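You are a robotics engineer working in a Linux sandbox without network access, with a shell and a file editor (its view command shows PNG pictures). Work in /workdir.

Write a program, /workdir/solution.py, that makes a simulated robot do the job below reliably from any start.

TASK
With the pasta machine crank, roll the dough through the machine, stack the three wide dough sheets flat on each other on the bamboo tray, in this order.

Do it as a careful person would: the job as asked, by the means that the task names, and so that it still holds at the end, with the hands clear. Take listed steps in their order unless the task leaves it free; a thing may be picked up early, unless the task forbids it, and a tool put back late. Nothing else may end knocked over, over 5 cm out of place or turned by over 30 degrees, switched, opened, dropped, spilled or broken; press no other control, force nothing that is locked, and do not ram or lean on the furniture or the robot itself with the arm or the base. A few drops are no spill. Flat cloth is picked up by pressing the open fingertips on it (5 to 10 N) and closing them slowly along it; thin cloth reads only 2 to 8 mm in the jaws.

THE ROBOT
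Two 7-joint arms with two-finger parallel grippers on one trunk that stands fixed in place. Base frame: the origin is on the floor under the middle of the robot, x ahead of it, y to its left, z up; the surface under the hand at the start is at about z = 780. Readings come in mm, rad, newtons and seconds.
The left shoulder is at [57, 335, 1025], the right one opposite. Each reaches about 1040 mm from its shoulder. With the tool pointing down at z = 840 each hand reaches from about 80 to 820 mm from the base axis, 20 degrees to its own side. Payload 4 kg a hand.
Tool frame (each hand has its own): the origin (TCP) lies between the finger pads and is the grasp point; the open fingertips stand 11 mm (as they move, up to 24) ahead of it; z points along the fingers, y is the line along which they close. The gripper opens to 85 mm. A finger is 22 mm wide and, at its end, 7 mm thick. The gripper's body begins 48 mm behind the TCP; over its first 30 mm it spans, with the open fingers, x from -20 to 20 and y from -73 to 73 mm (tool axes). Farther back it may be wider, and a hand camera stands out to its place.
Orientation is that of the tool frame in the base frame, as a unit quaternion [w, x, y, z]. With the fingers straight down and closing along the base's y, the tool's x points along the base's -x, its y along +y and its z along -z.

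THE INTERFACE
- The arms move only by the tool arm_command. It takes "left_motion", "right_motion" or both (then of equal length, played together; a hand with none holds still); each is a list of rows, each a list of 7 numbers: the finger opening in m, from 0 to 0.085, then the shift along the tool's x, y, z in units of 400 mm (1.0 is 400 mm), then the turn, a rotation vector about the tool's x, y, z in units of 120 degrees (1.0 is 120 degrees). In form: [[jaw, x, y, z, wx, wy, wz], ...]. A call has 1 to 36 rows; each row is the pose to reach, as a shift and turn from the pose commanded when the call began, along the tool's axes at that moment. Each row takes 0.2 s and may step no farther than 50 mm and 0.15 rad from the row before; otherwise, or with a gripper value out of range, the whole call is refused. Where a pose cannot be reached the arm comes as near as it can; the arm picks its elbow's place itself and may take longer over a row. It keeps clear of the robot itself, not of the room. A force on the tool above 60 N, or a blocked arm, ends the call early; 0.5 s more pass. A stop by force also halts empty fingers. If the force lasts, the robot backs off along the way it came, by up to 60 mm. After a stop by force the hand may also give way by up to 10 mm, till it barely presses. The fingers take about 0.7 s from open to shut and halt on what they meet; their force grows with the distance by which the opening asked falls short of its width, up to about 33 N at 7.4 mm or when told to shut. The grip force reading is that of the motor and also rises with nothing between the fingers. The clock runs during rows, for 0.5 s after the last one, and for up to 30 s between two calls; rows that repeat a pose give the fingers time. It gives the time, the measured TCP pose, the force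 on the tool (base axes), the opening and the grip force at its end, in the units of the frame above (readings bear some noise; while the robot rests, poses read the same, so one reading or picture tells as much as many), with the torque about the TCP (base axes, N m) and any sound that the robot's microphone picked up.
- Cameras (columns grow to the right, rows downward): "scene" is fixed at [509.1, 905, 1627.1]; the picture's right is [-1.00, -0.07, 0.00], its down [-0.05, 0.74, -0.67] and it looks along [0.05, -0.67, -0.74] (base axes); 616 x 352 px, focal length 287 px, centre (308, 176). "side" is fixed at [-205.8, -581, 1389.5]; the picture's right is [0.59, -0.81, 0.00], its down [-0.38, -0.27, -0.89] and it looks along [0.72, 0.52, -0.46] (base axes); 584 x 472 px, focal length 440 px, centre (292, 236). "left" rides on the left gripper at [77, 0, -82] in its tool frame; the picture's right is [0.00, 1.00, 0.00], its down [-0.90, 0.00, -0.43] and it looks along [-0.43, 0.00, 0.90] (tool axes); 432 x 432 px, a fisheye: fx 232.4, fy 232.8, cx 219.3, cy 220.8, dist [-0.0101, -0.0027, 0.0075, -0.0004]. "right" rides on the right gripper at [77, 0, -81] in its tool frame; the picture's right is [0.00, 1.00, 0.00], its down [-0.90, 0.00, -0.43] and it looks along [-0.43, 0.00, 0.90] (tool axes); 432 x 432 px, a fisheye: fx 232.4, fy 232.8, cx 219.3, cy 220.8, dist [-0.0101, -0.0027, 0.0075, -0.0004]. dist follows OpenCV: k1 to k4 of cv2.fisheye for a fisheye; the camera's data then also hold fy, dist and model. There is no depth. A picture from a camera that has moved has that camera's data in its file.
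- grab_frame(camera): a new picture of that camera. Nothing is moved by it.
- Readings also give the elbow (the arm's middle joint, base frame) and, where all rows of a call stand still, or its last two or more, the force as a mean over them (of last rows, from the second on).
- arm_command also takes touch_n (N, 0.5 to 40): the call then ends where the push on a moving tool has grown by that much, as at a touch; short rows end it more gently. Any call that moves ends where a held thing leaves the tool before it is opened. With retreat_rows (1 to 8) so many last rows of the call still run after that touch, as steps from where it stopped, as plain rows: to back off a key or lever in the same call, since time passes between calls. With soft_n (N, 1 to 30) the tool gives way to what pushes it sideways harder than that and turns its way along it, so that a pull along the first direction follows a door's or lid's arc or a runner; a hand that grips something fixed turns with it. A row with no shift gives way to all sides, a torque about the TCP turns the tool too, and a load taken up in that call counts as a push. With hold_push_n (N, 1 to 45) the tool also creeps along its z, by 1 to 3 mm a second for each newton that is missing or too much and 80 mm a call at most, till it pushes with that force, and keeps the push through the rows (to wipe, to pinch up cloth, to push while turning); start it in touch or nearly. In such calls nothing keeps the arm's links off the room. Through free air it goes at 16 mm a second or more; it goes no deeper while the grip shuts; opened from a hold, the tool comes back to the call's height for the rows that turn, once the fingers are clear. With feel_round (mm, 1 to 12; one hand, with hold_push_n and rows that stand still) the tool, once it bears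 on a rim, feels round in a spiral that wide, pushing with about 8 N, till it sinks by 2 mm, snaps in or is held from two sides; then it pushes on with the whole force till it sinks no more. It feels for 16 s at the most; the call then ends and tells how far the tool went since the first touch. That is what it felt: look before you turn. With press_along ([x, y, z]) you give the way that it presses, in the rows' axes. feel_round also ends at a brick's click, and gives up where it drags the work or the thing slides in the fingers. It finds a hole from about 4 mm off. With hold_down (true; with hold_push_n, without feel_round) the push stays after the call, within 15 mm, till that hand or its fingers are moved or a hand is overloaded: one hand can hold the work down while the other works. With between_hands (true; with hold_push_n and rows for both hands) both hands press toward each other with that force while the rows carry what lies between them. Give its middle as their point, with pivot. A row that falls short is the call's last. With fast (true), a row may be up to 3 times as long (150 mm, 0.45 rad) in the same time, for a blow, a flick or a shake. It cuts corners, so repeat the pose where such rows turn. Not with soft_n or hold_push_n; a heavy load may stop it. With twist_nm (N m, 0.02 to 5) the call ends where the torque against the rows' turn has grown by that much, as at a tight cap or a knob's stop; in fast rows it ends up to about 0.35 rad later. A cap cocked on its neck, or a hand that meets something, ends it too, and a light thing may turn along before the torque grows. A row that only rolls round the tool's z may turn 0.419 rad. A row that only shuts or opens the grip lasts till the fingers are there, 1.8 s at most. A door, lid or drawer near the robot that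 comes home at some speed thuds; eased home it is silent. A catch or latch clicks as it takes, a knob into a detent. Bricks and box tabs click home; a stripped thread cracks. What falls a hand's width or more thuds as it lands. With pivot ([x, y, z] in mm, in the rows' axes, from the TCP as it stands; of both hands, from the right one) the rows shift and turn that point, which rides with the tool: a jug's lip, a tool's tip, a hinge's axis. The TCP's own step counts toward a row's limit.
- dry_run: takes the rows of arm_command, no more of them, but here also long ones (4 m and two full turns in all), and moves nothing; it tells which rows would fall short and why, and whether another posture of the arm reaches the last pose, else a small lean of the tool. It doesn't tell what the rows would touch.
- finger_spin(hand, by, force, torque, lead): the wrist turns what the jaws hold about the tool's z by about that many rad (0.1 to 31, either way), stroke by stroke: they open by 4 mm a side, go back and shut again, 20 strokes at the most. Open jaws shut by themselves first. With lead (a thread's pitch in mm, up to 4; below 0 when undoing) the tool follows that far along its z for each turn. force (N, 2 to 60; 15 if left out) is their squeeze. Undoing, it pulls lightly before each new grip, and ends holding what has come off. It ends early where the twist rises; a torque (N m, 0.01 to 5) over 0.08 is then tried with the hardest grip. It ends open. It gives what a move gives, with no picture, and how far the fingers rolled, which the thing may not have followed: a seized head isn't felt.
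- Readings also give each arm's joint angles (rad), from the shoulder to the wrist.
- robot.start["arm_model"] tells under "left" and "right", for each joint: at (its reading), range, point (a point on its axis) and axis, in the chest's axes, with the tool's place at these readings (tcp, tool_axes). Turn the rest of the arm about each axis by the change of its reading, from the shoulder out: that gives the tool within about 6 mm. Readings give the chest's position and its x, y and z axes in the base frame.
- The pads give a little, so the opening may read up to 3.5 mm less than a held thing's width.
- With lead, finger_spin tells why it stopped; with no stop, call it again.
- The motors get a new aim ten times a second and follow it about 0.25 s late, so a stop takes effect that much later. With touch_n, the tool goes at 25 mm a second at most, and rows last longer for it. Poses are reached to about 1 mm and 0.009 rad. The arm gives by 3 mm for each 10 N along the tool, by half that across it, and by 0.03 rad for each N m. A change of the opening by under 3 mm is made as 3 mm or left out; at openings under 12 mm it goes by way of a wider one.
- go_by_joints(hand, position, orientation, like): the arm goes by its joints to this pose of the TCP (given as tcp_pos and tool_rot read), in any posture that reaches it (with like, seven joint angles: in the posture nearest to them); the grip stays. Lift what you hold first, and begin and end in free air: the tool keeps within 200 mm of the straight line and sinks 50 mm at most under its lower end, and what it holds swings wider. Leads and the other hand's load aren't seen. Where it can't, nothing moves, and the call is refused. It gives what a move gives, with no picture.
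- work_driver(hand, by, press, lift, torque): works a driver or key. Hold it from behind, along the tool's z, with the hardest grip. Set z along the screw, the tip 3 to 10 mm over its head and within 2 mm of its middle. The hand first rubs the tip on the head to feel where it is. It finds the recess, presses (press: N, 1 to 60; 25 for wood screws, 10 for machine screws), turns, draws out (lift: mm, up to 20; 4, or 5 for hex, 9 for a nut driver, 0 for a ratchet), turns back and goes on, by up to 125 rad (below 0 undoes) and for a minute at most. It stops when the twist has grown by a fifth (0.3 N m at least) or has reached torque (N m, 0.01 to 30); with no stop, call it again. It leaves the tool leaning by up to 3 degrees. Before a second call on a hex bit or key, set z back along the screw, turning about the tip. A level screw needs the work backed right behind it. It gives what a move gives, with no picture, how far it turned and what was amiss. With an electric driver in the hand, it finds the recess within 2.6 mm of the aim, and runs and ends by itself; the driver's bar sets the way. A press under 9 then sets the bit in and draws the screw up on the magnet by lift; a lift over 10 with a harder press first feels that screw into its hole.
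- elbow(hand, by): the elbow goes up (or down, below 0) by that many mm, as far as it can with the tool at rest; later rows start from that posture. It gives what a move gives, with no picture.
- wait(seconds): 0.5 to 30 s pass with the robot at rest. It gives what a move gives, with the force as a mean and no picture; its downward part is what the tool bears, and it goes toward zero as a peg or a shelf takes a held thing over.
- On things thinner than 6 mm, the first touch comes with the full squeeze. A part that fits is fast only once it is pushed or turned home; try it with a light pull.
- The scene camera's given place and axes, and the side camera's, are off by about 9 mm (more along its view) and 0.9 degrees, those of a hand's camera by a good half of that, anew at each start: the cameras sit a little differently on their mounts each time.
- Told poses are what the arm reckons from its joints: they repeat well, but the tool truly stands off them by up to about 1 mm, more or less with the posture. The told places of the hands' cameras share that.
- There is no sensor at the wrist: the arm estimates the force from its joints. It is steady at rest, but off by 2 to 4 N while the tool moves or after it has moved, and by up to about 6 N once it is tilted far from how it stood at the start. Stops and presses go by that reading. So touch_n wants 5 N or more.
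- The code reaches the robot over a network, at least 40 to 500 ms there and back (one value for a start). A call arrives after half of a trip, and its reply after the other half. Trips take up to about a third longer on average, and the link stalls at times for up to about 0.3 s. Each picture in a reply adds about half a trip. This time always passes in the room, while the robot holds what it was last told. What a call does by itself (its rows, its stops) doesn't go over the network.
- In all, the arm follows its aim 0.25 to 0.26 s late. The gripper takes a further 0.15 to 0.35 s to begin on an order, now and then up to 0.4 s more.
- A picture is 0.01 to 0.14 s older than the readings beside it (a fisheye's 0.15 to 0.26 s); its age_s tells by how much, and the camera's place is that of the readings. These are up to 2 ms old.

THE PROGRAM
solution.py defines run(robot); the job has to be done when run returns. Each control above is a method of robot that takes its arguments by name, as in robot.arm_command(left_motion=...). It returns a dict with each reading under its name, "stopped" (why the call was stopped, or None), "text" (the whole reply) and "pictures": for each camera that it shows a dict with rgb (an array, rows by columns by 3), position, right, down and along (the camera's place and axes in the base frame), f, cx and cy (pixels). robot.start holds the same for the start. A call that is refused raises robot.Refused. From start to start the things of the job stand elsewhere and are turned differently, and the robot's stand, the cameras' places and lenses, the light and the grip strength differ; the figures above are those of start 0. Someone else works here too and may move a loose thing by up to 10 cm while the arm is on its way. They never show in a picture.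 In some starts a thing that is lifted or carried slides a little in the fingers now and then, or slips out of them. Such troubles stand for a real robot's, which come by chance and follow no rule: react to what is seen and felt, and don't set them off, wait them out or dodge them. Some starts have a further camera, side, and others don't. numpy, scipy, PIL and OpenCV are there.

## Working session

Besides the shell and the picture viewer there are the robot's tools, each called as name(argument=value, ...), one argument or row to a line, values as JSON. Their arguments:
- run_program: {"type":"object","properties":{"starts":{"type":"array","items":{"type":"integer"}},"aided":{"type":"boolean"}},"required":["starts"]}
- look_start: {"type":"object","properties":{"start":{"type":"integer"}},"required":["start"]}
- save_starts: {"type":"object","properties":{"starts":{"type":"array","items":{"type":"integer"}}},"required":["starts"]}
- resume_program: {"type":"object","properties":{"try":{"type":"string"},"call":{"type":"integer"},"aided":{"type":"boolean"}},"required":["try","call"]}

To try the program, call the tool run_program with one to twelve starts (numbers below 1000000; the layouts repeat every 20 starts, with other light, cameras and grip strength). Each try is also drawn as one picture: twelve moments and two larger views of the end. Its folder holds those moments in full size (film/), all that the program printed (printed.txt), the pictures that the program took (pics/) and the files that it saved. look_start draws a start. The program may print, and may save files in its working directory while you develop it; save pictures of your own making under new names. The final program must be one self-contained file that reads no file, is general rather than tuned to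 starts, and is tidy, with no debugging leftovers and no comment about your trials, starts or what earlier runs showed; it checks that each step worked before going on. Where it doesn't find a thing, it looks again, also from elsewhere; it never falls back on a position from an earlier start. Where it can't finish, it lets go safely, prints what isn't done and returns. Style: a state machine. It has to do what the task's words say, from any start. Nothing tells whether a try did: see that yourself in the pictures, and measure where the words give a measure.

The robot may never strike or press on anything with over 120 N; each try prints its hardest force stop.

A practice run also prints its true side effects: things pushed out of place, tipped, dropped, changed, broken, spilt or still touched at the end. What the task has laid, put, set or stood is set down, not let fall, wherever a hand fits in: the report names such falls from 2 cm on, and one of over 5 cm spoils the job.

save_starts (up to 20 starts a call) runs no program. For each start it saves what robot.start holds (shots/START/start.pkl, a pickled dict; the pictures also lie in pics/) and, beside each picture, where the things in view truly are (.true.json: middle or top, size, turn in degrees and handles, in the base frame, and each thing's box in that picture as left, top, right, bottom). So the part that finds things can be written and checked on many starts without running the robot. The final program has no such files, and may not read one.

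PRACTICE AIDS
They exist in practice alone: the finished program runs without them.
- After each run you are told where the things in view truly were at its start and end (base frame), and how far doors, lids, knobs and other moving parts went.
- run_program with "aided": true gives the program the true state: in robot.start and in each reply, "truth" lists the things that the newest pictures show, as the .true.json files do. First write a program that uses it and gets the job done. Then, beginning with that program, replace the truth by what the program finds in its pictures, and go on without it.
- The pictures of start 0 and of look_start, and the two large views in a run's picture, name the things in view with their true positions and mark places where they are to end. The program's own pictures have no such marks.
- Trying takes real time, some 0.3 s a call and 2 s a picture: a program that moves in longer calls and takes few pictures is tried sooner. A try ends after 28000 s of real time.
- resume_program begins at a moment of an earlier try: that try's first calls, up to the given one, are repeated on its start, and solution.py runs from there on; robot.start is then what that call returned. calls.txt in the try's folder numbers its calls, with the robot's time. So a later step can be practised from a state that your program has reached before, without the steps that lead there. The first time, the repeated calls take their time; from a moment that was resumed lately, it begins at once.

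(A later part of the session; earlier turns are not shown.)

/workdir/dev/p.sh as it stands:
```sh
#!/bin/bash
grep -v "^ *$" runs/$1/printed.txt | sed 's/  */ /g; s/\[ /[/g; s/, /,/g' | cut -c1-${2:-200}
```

run_program(
  starts=[12,14,18,5],
  aided=true,
)

```text
start 12: the program ran to its end; ended at 151 s after 75 calls; force stops 0; side effects: none; picture: runs/019_start12/film.png
truly, at the start (base frame, mm): pasta machine crank middle [503.0, -495.0, 871.0], turned to -0.0 degrees (shut 0.0, open 360.0); flattened dough piece middle [532.0, -547.0, 901.0]; dough sheet middle [804.0, -276.0, 782.0]; dough sheet middle [740.0, -286.0, 782.0]; dough sheet middle [676.0, -285.0, 782.0]; bamboo tray middle [695.0, 449.0, 796.0], turned -97.0 degrees; purple spatula middle [522.0, -296.0, 784.0], turned -151.0 degrees; dough lump middle [616.0, 74.0, 827.0]; floury dough bowl middle [608.0, 58.0, 827.0], turned -90.0 degrees; plain roller middle [566.0, -548.0, 880.0], turned to -0.0 degrees (shut 0.0, open 360.0); left wide noodle roller middle [563.0, -600.0, 887.0], turned to 0.0 degrees (shut 0.0, open 360.0); thickness dial middle [668.0, -536.0, 880.0], turned to 45.0 degrees (shut 0.0, open 270.0); right wide noodle roller middle [562.0, -617.0, 887.0], turned to 0.0 degrees (shut 0.0, open 360.0); left fine noodle roller middle [561.0, -635.0, 887.0], turned to 0.0 degrees (shut 0.0, open 360.0); right fine noodle roller middle [560.0, -652.0, 887.0], turned to 0.0 degrees (shut 0.0, open 360.0); baking powder lid middle [750.0, -585.0, 884.0], turned 100.0 degrees
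truly, at the end (base frame, mm): pasta machine crank middle [503.0, -495.0, 871.0], turned to -0.0 degrees (shut 0.0, open 360.0); flattened dough piece middle [532.0, -547.0, 901.0]; dough sheet middle [808.0, -278.0, 783.0]; dough sheet middle [740.0, -285.0, 783.0]; dough sheet middle [672.0, -284.0, 783.0]; bamboo tray middle [695.0, 449.0, 796.0], turned -97.0 degrees; dough ball middle [864.0, -93.0, 795.0]; dough ball middle [910.0, -85.0, 795.0]; dough ball middle [862.0, -39.0, 795.0]; dough ball middle [909.0, -37.0, 796.0]; dough ball middle [867.0, 9.0, 797.0]; purple spatula middle [520.0, -297.0, 784.0], turned -152.0 degrees; dough ball middle [911.0, 16.0, 796.0]; pepper packet middle [813.0, -526.0, 820.0]; dried celery packet middle [771.0, -532.0, 807.0]; dough ball middle [811.0, 57.0, 797.0]
truly, parts that move: pasta machine crank turns from 0 (shut) to 360 (open) degrees: -0 at the start, -0 to -0 on the way, -0 at the end; plain roller turns from 0 (shut) to 360 (open) degrees: -0 at the start, -0 to -0 on the way, -0 at the end; left wide noodle roller turns from 0 (shut) to 360 (open) degrees: 0 at the start, 0 to 0 on the way, 0 at the end; thickness dial turns from 0 (shut) to 270 (open) degrees: 45 at the start, 45 to 45 on the way, 45 at the end; right wide noodle roller turns from 0 (shut) to 360 (open) degrees: 0 at the start, 0 to 0 on the way, 0 at the end; left fine noodle roller turns from 0 (shut) to 360 (open) degrees: 0 at the start, 0 to 0 on the way, 0 at the end; right fine noodle roller turns from 0 (shut) to 360 (open) degrees: 0 at the start, 0 to 0 on the way, 0 at the end

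start 14: the program ran to its end; ended at 159 s after 85 calls; force stops 0; side effects: dough sheet is still touched; picture: runs/019_start14/film.png
truly, at the start (base frame, mm): pasta machine crank middle [503.0, -495.0, 871.0], turned to -0.0 degrees (shut 0.0, open 360.0); flattened dough piece middle [532.0, -547.0, 901.0]; dough sheet middle [804.0, -276.0, 782.0]; dough sheet middle [740.0, -285.0, 782.0]; dough sheet middle [676.0, -285.0, 782.0]; bamboo tray middle [684.0, 471.0, 796.0], turned -92.0 degrees; dough lump middle [616.0, 74.0, 827.0]; floury dough bowl middle [608.0, 58.0, 827.0], turned -90.0 degrees; purple spatula middle [522.0, -296.0, 784.0], turned -151.0 degrees; plain roller middle [566.0, -548.0, 880.0], turned to -0.0 degrees (shut 0.0, open 360.0)
truly, at the end (base frame, mm): pasta machine crank middle [503.0, -495.0, 871.0], turned to -0.0 degrees (shut 0.0, open 360.0); flattened dough piece middle [532.0, -547.0, 901.0]; dough sheet middle [805.0, -285.0, 801.0]; dough sheet middle [740.0, -284.0, 783.0]; dough sheet middle [673.0, -283.0, 783.0]; bamboo tray middle [684.0, 471.0, 796.0], turned -92.0 degrees; dough ball middle [864.0, -93.0, 795.0]; dough ball middle [910.0, -85.0, 795.0]; dough ball middle [862.0, -39.0, 795.0]; dough ball middle [909.0, -37.0, 796.0]; dough ball middle [867.0, 9.0, 797.0]; purple spatula middle [519.0, -297.0, 784.0], turned -153.0 degrees; dough ball middle [911.0, 16.0, 796.0]; dough ball middle [811.0, 57.0, 797.0]; dough ball middle [859.0, 55.0, 795.0]; dough ball middle [906.0, 65.0, 797.0]
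truly, parts that move: pasta machine crank turns from 0 (shut) to 360 (open) degrees: -0 at the start, -0 to -0 on the way, -0 at the end; plain roller turns from 0 (shut) to 360 (open) degrees: -0 at the start, -0 to -0 on the way, -0 at the end; thickness dial turns from 0 (shut) to 270 (open) degrees: 45 at the start, 45 to 45 on the way, 45 at the end; left wide noodle roller turns from 0 (shut) to 360 (open) degrees: 0 at the start, 0 to 0 on the way, 0 at the end; right wide noodle roller turns from 0 (shut) to 360 (open) degrees: 0 at the start, 0 to 0 on the way, 0 at the end; left fine noodle roller turns from 0 (shut) to 360 (open) degrees: 0 at the start, 0 to 0 on the way, 0 at the end; right fine noodle roller turns from 0 (shut) to 360 (open) degrees: 0 at the start, 0 to 0 on the way, 0 at the end

start 18: the program ran to its end; ended at 157 s after 80 calls; force stops 0; side effects: none; picture: runs/019_start18/film.png
truly, at the start (base frame, mm): pasta machine crank middle [503.0, -595.0, 871.0], turned to -0.0 degrees (shut 0.0, open 360.0); flattened dough piece middle [532.0, -647.0, 901.0]; dough sheet middle [804.0, -376.0, 782.0]; dough sheet middle [740.0, -385.0, 782.0]; dough sheet middle [676.0, -385.0, 782.0]; bamboo tray middle [680.0, 353.0, 796.0], turned -87.0 degrees; dough lump middle [616.0, -26.0, 827.0]; floury dough bowl middle [608.0, -42.0, 827.0], turned -90.0 degrees; purple spatula middle [522.0, -396.0, 784.0], turned -151.0 degrees; plain roller middle [566.0, -648.0, 880.0], turned to -0.0 degrees (shut 0.0, open 360.0); left wide noodle roller middle [563.0, -699.0, 887.0], turned to 0.0 degrees (shut 0.0, open 360.0); thickness dial middle [668.0, -636.0, 880.0], turned to 45.0 degrees (shut 0.0, open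 270.0); right wide noodle roller middle [562.0, -716.0, 887.0], turned to 0.0 degrees (shut 0.0, open 360.0); dough ball middle [797.0, 5.0, 797.0]; left fine noodle roller middle [561.0, -735.0, 887.0], turned to 0.0 degrees (shut 0.0, open 360.0); right fine noodle roller middle [560.0, -752.0, 887.0], turned to 0.0 degrees (shut 0.0, open 360.0)
truly, at the end (base frame, mm): pasta machine crank middle [503.0, -595.0, 871.0], turned to -0.0 degrees (shut 0.0, open 360.0); flattened dough piece middle [532.0, -647.0, 901.0]; dough sheet middle [807.0, -375.0, 783.0]; dough sheet middle [740.0, -384.0, 783.0]; dough sheet middle [672.0, -384.0, 783.0]; bamboo tray middle [680.0, 353.0, 796.0], turned -87.0 degrees; dough ball middle [864.0, -193.0, 795.0]; dough ball middle [910.0, -185.0, 795.0]; dough ball middle [862.0, -139.0, 795.0]; dough ball middle [909.0, -137.0, 796.0]; dough ball middle [867.0, -91.0, 797.0]; purple spatula middle [519.0, -398.0, 784.0], turned -152.0 degrees; dough ball middle [911.0, -84.0, 796.0]; dough lump middle [616.0, -26.0, 827.0]; floury dough bowl middle [608.0, -42.0, 827.0], turned -90.0 degrees; dough ball middle [811.0, -43.0, 797.0]
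truly, parts that move: pasta machine crank turns from 0 (shut) to 360 (open) degrees: -0 at the start, -0 to -0 on the way, -0 at the end; plain roller turns from 0 (shut) to 360 (open) degrees: -0 at the start, -0 to -0 on the way, -0 at the end; left wide noodle roller turns from 0 (shut) to 360 (open) degrees: 0 at the start, 0 to 0 on the way, 0 at the end; thickness dial turns from 0 (shut) to 270 (open) degrees: 45 at the start, 45 to 45 on the way, 45 at the end; right wide noodle roller turns from 0 (shut) to 360 (open) degrees: 0 at the start, 0 to 0 on the way, 0 at the end; left fine noodle roller turns from 0 (shut) to 360 (open) degrees: 0 at the start, 0 to 0 on the way, 0 at the end; right fine noodle roller turns from 0 (shut) to 360 (open) degrees: 0 at the start, 0 to 0 on the way, 0 at the end

start 5: the program ran to its end; ended at 132 s after 72 calls; force stops 0; side effects: dough sheet is still touched; picture: runs/019_start5/film.png
truly, at the start (base frame, mm): pasta machine crank middle [503.0, -595.0, 871.0], turned to -0.0 degrees (shut 0.0, open 360.0); flattened dough piece middle [532.0, -647.0, 901.0]; dough sheet middle [804.0, -376.0, 782.0]; dough sheet middle [740.0, -386.0, 782.0]; dough sheet middle [676.0, -385.0, 782.0]; bamboo tray middle [678.0, 338.0, 796.0], turned -87.0 degrees; plain roller middle [566.0, -648.0, 880.0], turned to -0.0 degrees (shut 0.0, open 360.0); purple spatula middle [522.0, -396.0, 784.0], turned -151.0 degrees; left wide noodle roller middle [563.0, -700.0, 887.0], turned to 0.0 degrees (shut 0.0, open 360.0); thickness dial middle [668.0, -636.0, 880.0], turned to 45.0 degrees (shut 0.0, open 270.0); right wide noodle roller middle [562.0, -717.0, 887.0], turned to 0.0 degrees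 (shut 0.0, open 360.0); left fine noodle roller middle [561.0, -735.0, 887.0], turned to 0.0 degrees (shut 0.0, open 360.0); dough lump middle [616.0, -26.0, 827.0]; floury dough bowl middle [608.0, -42.0, 827.0], turned -90.0 degrees; right fine noodle roller middle [560.0, -752.0, 887.0], turned to 0.0 degrees (shut 0.0, open 360.0); baking powder lid middle [750.0, -685.0, 884.0], turned 100.0 degrees
truly, at the end (base frame, mm): pasta machine crank middle [503.0, -595.0, 871.0], turned to -0.0 degrees (shut 0.0, open 360.0); flattened dough piece middle [532.0, -647.0, 901.0]; dough sheet middle [806.0, -374.0, 802.0]; dough sheet middle [740.0, -386.0, 783.0]; dough sheet middle [673.0, -385.0, 783.0]; bamboo tray middle [678.0, 338.0, 796.0], turned -87.0 degrees; dough ball middle [864.0, -193.0, 795.0]; dough ball middle [910.0, -185.0, 795.0]; dough ball middle [862.0, -139.0, 795.0]; dough ball middle [909.0, -137.0, 796.0]; dough ball middle [867.0, -91.0, 797.0]; dough ball middle [911.0, -84.0, 796.0]; purple spatula middle [519.0, -397.0, 784.0], turned -153.0 degrees; dough ball middle [811.0, -43.0, 797.0]; dough ball middle [859.0, -46.0, 795.0]; dough ball middle [906.0, -36.0, 797.0]
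truly, parts that move: pasta machine crank turns from 0 (shut) to 360 (open) degrees: -0 at the start, -0 to -0 on the way, -0 at the end; plain roller turns from 0 (shut) to 360 (open) degrees: -0 at the start, -0 to -0 on the way, -0 at the end; left wide noodle roller turns from 0 (shut) to 360 (open) degrees: 0 at the start, 0 to 0 on the way, 0 at the end; thickness dial turns from 0 (shut) to 270 (open) degrees: 45 at the start, 45 to 45 on the way, 45 at the end; right wide noodle roller turns from 0 (shut) to 360 (open) degrees: 0 at the start, 0 to 0 on the way, 0 at the end; left fine noodle roller turns from 0 (shut) to 360 (open) degrees: 0 at the start, 0 to 0 on the way, 0 at the end; right fine noodle roller turns from 0 (shut) to 360 (open) degrees: 0 at the start, 0 to 0 on the way, 0 at the end
```

```bash
cd /workdir; for s in 12 14 18 5; do echo == $s; dev/p.sh 019_start$s 330 | grep -v '^\['; sed -n 4,10p runs/019_start$s/calls.txt | awk '{printf $2" "}'; done
```

```text
== 12
r0 [8] 8.0/0.9 7.6/0.9 7.6/0.9 [3.8] 2.4/10.3 1.3/29.4 3.6/0.0 h20 
r1 [8] 7.1/1.2 6.9/1.3 6.9/0.7 [6] 6.4/2.0 6.4/2.2 6.4/2.0 [3.8] 3.6/4.7 3.6/4.3 3.6/4.1 h16 
r2 [10] 9.9/0.0 9.9/0.2 9.9/0.2 [7.5] 6.4/0.6 6.4/1.0 6.4/0.5 [5.5] 5.6/1.3 5.2/2.0 5.2/1.5 [3.8] 2.8/4.6 2.8/4.4 2.8/4.5 h17 
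l0 [8] 7.6/1.3 7.6/0.6 7.6/0.5 [3.8] 4.1/3.1 4.1/2.8 4.1/2.3 h18 
l1 [8] 6.0/1.4 6.0/1.4 6.0/1.1 [3.8] 3.6/1.5 3.6/1.5 3.6/2.0 h17 
l2 [8] 6.9/1.6 6.4/0.9 6.4/0.7 [6] 5.2/1.5 5.2/1.7 5.2/1.6 [3.8] 3.6/4.0 3.6/3.3 3.6/3.9 h17 
16.7 17.8 19.4 21.0 22.5 23.9 27.3 == 14
r0 [8] 6.5/1.3 6.5/1.0 6.5/0.4 [6] 3.6/3.1 3.6/3.5 3.6/3.6 [3.8] 3.1/4.4 3.1/3.8 3.1/3.9 h17 
r1 [10] 8.9/1.4 8.9/0.8 8.9/0.6 [7.5] 4.3/2.7 4.3/2.1 4.3/2.1 [5.5] 3.6/5.1 3.6/4.1 3.6/3.6 [3.8] 3.1/4.4 3.1/4.7 3.1/4.1 h19 
r2 [8] 6.5/1.8 6.5/0.7 6.5/0.6 [3.8] 3.6/3.3 3.6/2.5 3.6/3.1 h19 
l0 [8] 6.5/1.0 6.5/0.6 6.5/1.0 [3.8] 1.7/20.1 4.1/0.7 4.1/0.4 h18 
l1 [8] 5.5/1.7 5.5/1.6 5.5/1.3 [6] 4.1/3.7 3.6/3.3 3.6/2.4 [3.8] 2.9/7.2 2.9/6.4 2.9/6.6 h19 
l2 [10] 10.1/0.0 10.1/0.2 10.1/0.0 [7.5] 4.8/2.6 4.8/2.9 4.3/2.2 [5.5] 4.1/4.1 4.1/3.5 4.1/3.7 [3.8] 2.9/9.7 2.9/9.3 2.4/9.2 h16 STUCK
17.0 18.1 19.4 21.0 22.6 23.9 25.3 == 18
r0 [10] 9.6/0.8 9.6/0.4 9.6/0.8 [7.5] 5.5/1.7 5.2/2.1 5.2/1.5 [5.5] 3.5/3.6 3.5/3.5 3.5/3.4 [3.8] 3.2/4.6 3.2/4.2 3.2/4.3 h15 
r1 [8] 5.2/1.2 5.2/1.4 5.2/1.8 [3.8] 3.5/4.1 3.5/4.3 3.5/4.0 h18 
r2 [8] 6.7/1.2 6.7/1.1 6.7/0.6 [3.8] 4.1/0.7 4.1/0.3 4.1/1.0 h21 
l0 [8] 5.5/1.2 5.5/1.8 5.5/1.4 [6] 3.5/3.4 3.5/2.9 3.5/2.6 [3.8] 3.2/3.8 3.2/3.8 3.2/3.8 h17 
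l1 [10] 9.3/0.8 9.3/0.5 9.3/0.1 [7.5] 5.2/2.8 4.9/2.8 4.9/2.0 [5.5] 4.9/2.5 4.9/2.6 4.9/2.2 [3.8] 3.5/4.2 3.5/3.3 3.5/3.5 h17 
l2 [8] 6.1/1.4 6.1/1.3 6.1/1.2 [3.8] 4.3/1.8 4.3/1.7 4.3/1.8 h18 
17.7 18.8 20.4 22.1 23.7 25.2 26.6 == 5
r0 [8] 5.6/1.8 5.2/1.5 5.2/1.3 [3.8] 3.6/4.8 3.6/3.6 3.6/3.6 h17 
r1 [8] 6.4/1.3 6.4/1.3 6.4/1.1 [3.8] 4.0/0.1 4.0/0.7 4.0/1.1 h24 
r2 [8] 5.6/1.7 5.6/1.6 5.2/0.9 [6] 3.6/3.7 3.6/3.2 3.6/3.5 [3.8] 2.8/7.3 2.4/7.2 2.4/6.4 h22 
l0 [10] 10.0/0.6 10.0/0.6 10.0/0.4 [7.5] 4.4/3.3 4.4/2.0 4.4/1.8 [5.5] 3.6/3.9 3.6/3.9 3.6/3.2 [3.8] 3.2/4.6 3.2/4.7 3.2/3.9 h18 
l1 [8] 6.8/1.4 6.8/1.1 6.8/1.1 [3.8] 3.2/7.8 3.2/7.0 3.2/7.4 h21 
l2 [8] 5.2/1.7 5.2/1.3 5.2/0.9 [3.8] 3.6/0.5 3.6/0.4 3.6/0.9 h19 STUCK
16.7 17.7 19.0 20.6 22.1 23.4 24.7 
```

```bash
cd /workdir && ls && cat dev/lib.py
```

```text
dev
pics
runs
shots
solution.py
start0
import numpy as np, cv2, json, pickle, time
from scipy.spatial.transform import Rotation as Rot, Slerp
np.set_printoptions(precision=1, suppress=True, linewidth=200)
DOWN = np.diag([-1.0, 1.0, -1.0])
X, Y, Z = np.eye(3)
def rot(axis, deg):
    axis = np.asarray(axis, float)
    return Rot.from_rotvec(axis / np.linalg.norm(axis) * np.radians(deg)).as_matrix()
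def unit(v):
    v = np.asarray(v, float); return v / np.linalg.norm(v)
T0=time.time()
class Bot:
    def __init__(s, robot):
        s.r = robot; s.last = robot.start; s.cmd = {}; s.jaw = {}
        for h in ('left', 'right'):
            s.sync(h); s.jaw[h] = min(85, s.last[h + '_grip_width'])
            if s.last[h + '_grasp_force'] > 10: s.jaw[h] = 0
        s.truth = robot.start.get('truth')
    def pose(s, h):
        w, x, y, z = s.last[h + '_tool_rot']
        return np.array(s.last[h + '_tcp_pos'], float), Rot.from_quat([x, y, z, w]).as_matrix()
    def sync(s, h): s.cmd[h] = s.pose(h)
    def take(s, r):
        if 'time' in r and 'left_tcp_pos' in r: s.last = r
        if r.get('truth'): s.truth = r['truth']
        return r
    def rows(s, h, poses):
        p0, R0 = s.cmd[h]
        return [[float(j) / 1000, *map(float, R0.T @ (p - p0) / 400), *map(float, Rot.from_matrix(R0.T @ R).as_rotvec() / np.radians(120))] for p, R, j in poses]
    def play(s, paths, **kw):
        n = max(len(v) for v in paths.values())
        paths = {h: v + [v[-1]] * (n - len(v)) for h, v in paths.items()}
        for i in range(0, n, 36):
            r = s.take(s.r.arm_command(**{h + '_motion': s.rows(h, v[i:i + 36]) for h, v in paths.items()}, **kw))
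            for h, v in paths.items():
                p, R, j = v[i:i + 36][-1]; s.cmd[h] = (p, R); s.jaw[h] = j
                if r['stopped'] or 'soft_n' in kw or 'hold_push_n' in kw or np.linalg.norm(s.pose(h)[0]-p)>12: s.sync(h)
            if r['stopped']: break
        return r
    def line(s, h, p=None, R=None, jaw=None, step=35, turn=0.12, start=None, n=1):
        p0, R0, j0 = start or (*s.cmd[h], s.jaw[h])
        p = p0 if p is None else np.asarray(p, float); R = R0 if R is None else R; jaw = j0 if jaw is None else jaw
        rv = Rot.from_matrix(R0.T @ R).as_rotvec()
        n = max(n, int(np.ceil(np.linalg.norm(p - p0) / step)), int(np.ceil(np.linalg.norm(rv) / turn)))
        return [(p0 + (p - p0) * k / n, R0 @ Rot.from_rotvec(rv * k / n).as_matrix(), j0 + (jaw - j0) * k / n) for k in range(1, n + 1)]
    def move(s, h, p=None, R=None, jaw=None, step=35, turn=0.12, n=1, hold=0, **kw):
        path = s.line(h, p, R, jaw, step, turn, n=n)
        return s.play({h: path + [path[-1]] * hold}, **kw)
    def show(s, h, tag=''):
        l = s.last; p, R = s.pose(h)
        print(f"[{tag}] wall={time.time()-T0:.0f} t={l['time']} p={p} dp={p - s.cmd[h][0]} F={l[h + '_wrist_force']} w={l[h + '_grip_width']} g={l[h + '_grasp_force']}", '|'.join(x for x in l['text'].split('\n') if not x.startswith(('time', 'left_', 'right_', 'chest', 'pictures', 'truth', 'right joints', 'left joints')))[:150], flush=True)
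    def grab(s, cam):
        r = s.take(s.r.grab_frame(camera=cam)); return r['pictures'][cam]
    def things(s, name): return [t for t in (s.truth if isinstance(s.truth, list) else s.truth['things']) if t['name'] == name]
    def tell(s, *names):
        for n in names:
            for t in s.things(n): print('    ', {k: v for k, v in t.items() if k not in ('box', 'shut_open', 'moves')})
from scipy.optimize import least_squares
class Kin:
    def __init__(s, start, h):
        m = start['arm_model'][h]; A = np.array(start['chest axes']).T; o = np.array(start['chest position'])
        s.at = np.array(m['at']); s.lo, s.hi = np.array(m['range']).T
        s.pts = np.array(m['point']) @ A.T + o; s.ax = np.array([unit(a) for a in m['axis']]) @ A.T
        s.tcp = A @ m['tcp'] + o; s.R = Rot.from_matrix(A @ np.array(m['tool_axes']).T).as_matrix()
    def fk(s, q):
        Rs = Rot.from_rotvec(s.ax * (q - s.at)[:, None]).as_matrix(); R = np.eye(3); t = np.zeros(3); J = []
        for Ri, p in zip(Rs, s.pts):
            J.append(R @ p + t); t = t + R @ (p - Ri @ p); R = R @ Ri
        return R @ s.tcp + t, R @ s.R, np.array(J)
    def ik(s, p, R, q0, elbow_y=None):
        def res(q):
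            pp, RR, J = s.fk(q)
            return np.r_[pp - p, 300 * Rot.from_matrix(RR @ R.T).as_rotvec(), 0.3 * (q - q0), 0 if elbow_y is None else 0.03 * (J[3, 1] - elbow_y)]
        r = least_squares(res, np.clip(q0, s.lo + .11, s.hi - .11), bounds=(s.lo + .1, s.hi - .1))
        return r.x, np.linalg.norm(r.fun[:6])
def quat(R):
    x, y, z, w = Rot.from_matrix(R).as_quat(); return [float(w), float(x), float(y), float(z)]
def joints_to(b, h, p, R, like):
    r = b.take(b.r.go_by_joints(hand=h, position=list(map(float, p)), orientation=quat(R), like=list(map(float, like))))
    b.cmd[h] = (np.array(p, float), R); b.show(h, 'joints'); print(r[h + '_joint angles'], r[h + '_elbow'])

OUT = rot(Z, 180) @ DOWN
def sheet(b, near):
    ts = b.things('dough sheet')
    if not ts: print('    none'); return None
    t = min(ts, key=lambda t: min(np.linalg.norm(np.array(c) - near) for c in t['corners']) + 0.5 * np.linalg.norm(np.array(t['centre']) - near))
    print('      c', np.array(t['centre'], int).tolist(), np.array(t['corners'], int).tolist(), 'top', t['top_z']); return t
LAYOUTS = [[332.0, 547.3, 1102.3], [446.8, 108.1, 1048.5], [447.0, 107.6, 1077.4], [417.8, 191.6, 1125.4], [435.6, 148.2, 1108.3], [452.8, 79.7, 1111.8], [512.7, 180.2, 1041.9], [441.1, 130.2, 1121.1], [434.4, 150.8, 1115.9], [425.7, 174.0, 1110.3], [420.8, 185.3, 1120.7], [430.0, 162.1, 1056.8], [439.3, 135.8, 1077.2], [443.9, 118.1, 1067.3], [440.4, 131.4, 1102.1], [498.9, 215.2, 1027.2], [444.0, 120.1, 1108.6], [445.1, 115.3, 1115.0], [449.3, 97.1, 1033.8], [441.4, 129.9, 1087.8]]
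def layout(robot): return int(np.argmin(np.linalg.norm(np.array(LAYOUTS) - robot.start['left_tcp_pos'], axis=1)))
SH = {'left': np.array([60, 330, 1025.]), 'right': np.array([60, -330, 1025.])}
def ahead(w): return np.sqrt(57.5 ** 2 - (37 - (85 - w) / 2) ** 2) - 33
def orient(h, tip, out, lean=0.0, skew=1.0, reach=722, cam=1):
    """tool axes at tip: least radial tilt that reaches; closing axis near `out` (outer finger lower by lean)"""
    rad = unit((tip - SH[h]) * [1, 1, 0])
    for a in np.arange(0, 70, 0.5):
        z = np.sin(np.radians(a)) * rad - np.cos(np.radians(a)) * Z
        t = np.cross(Z, rad); t = t * np.sign(t @ out)
        o = unit(out + (t - out) * skew * min(1, a / 8))
        y = unit(o - Z * (o @ z) / z[2])
        L = rot(np.cross(Z, o), lean); y, z = L @ y, L @ z
        if np.linalg.norm(tip - 334 * z - SH[h]) <= reach: break
    s = 1 if cam * np.cross(y, z)[0] > 0 else -1
    return np.column_stack([np.cross(s * y, z), s * y, z]), y
def lowest(R, y, w):
    """offset of the outer finger's lowest corner from the TCP"""
    return min((R[:, 2] * ahead(w) + R[:, 0] * sx + y * (w / 2 + t) for sx in (-11, 11) for t in (0, 7)), key=lambda v: v[2])
def ends(t):
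    c = np.array(t['corners']); c = c[np.argsort(c[:, 1])]
    return {'right': c[:2].mean(0), 'left': c[2:].mean(0)}
def ready(b, h, p, R, model=None):
    k = Kin(model or b.r.start, h); d = np.array(p) - SH[h]; az = np.arctan2(d[1], d[0]) * k.ax[0, 2]
    q, e = k.ik(np.array(p, float), R, np.array([az, .5, 0, 1.3, 0, 1.3, 0])); joints_to(b, h, p, R, q)

def reachable(h, tip, R, reach=724):
    rad = unit((tip - SH[h]) * [1, 1, 0])
    for a in np.arange(0, 70, 0.25):
        Q = rot(np.cross(rad, Z), a) @ R
        if np.linalg.norm(tip - 334 * Q[:, 2] - SH[h]) <= reach: break
    return Q
def at(tip, R, w): return (np.asarray(tip, float) - R[:, 2] * ahead(w), R, w)
def drop(R, w): return 11 * abs(R[2, 0]) + (w / 2 + 7) * abs(R[2, 1])
def tipof(b, h):
    p, R = b.pose(h); return p + R[:, 2] * ahead(b.last[h + '_grip_width'])
def brief(b, h, tag):
    l = b.last; x = '|'.join(x for x in l['text'].split('\n') if not x.startswith(('time', 'left_', 'right_', 'chest', 'pictures', 'truth', 'right joints', 'left joints', 'stopped in row')))[:110]
    print(f"[{h[0]} {tag}] {time.time()-T0:.0f}s t={l['time']} tip={tipof(b, h)} F={l[h + '_wrist_force']} w={l[h + '_grip_width']} g={l[h + '_grasp_force']} {x}", flush=True)
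def goto(b, goals, step=35, turn=.13, **kw):
    n = max(len(b.line(h, *g, step=step, turn=turn)) for h, g in goals.items())
    return b.play({h: b.line(h, *g, step=step, turn=turn, n=n) for h, g in goals.items()}, **kw)
def through(b, keys, step=35, turn=.13, **kw):
    paths = {h: [] for h in keys[0]}
    for goals in keys:
        st = {h: (v[-1] if v else None) for h, v in paths.items()}
        n = max(len(b.line(h, *g, step=step, turn=turn, start=st[h])) for h, g in goals.items())
        for h, g in goals.items(): paths[h] += b.line(h, *g, step=step, turn=turn, n=n, start=st[h])
    return b.play(paths, **kw)
from scipy.ndimage import gaussian_filter1d
def flow(b, h, keys, w, sigma=1.3, yaw0=0, **kw):
    """keys: (tip, yaw, mm per row)"""
    K = np.array([[*tipof(b, h), yaw0]] + [[*p, a] for p, a, v in keys]); slow = 1.0
    while True:
        t = np.r_[0, np.cumsum(np.linalg.norm(np.diff(K[:, :3], axis=0), axis=1) / [k[2] for k in keys])] * slow
        u = np.arange(-2.2 * sigma, t[-1] + 2.2 * sigma + 1, .1); S = np.array([np.interp(u, t, K[:, k]) for k in range(4)]).T
        S = gaussian_filter1d(S, sigma * 10, axis=0, mode='nearest')[10::10]; S[-1] = K[-1]
        rad = S[:, :3] - SH[h]; d = np.hypot(rad[:, 0], rad[:, 1]); D = np.linalg.norm(rad, axis=1)
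        need = np.maximum(0, np.arctan2(d, -rad[:, 2]) - np.arccos(np.clip((D ** 2 + 334 ** 2 - 724 ** 2) / (2 * 334 * D), -1, 1)))
        i = np.arange(len(S)); need = (need[None] - (.2 if kw.get('fast') else .1) * abs(i[:, None] - i[None])).max(1)
        P = [at(s[:3], rot(np.cross(r * [1, 1, 0], Z), np.degrees(a)) @ rot(Z, s[3]) @ OUT, w) for s, r, a in zip(S, rad, need)]
        Q = [b.cmd[h]] + P
        f = 3 if kw.get('fast') else 1
        if all(np.linalg.norm(p[0] - q[0]) < 49 * f and Rot.from_matrix(p[1].T @ q[1]).magnitude() < .145 * f for p, q in zip(Q[1:], Q[2:])): break
        slow *= 1.05
    return b.play({h: b.line(h, *P[0]) + P[1:]}, **kw), len(P)
```

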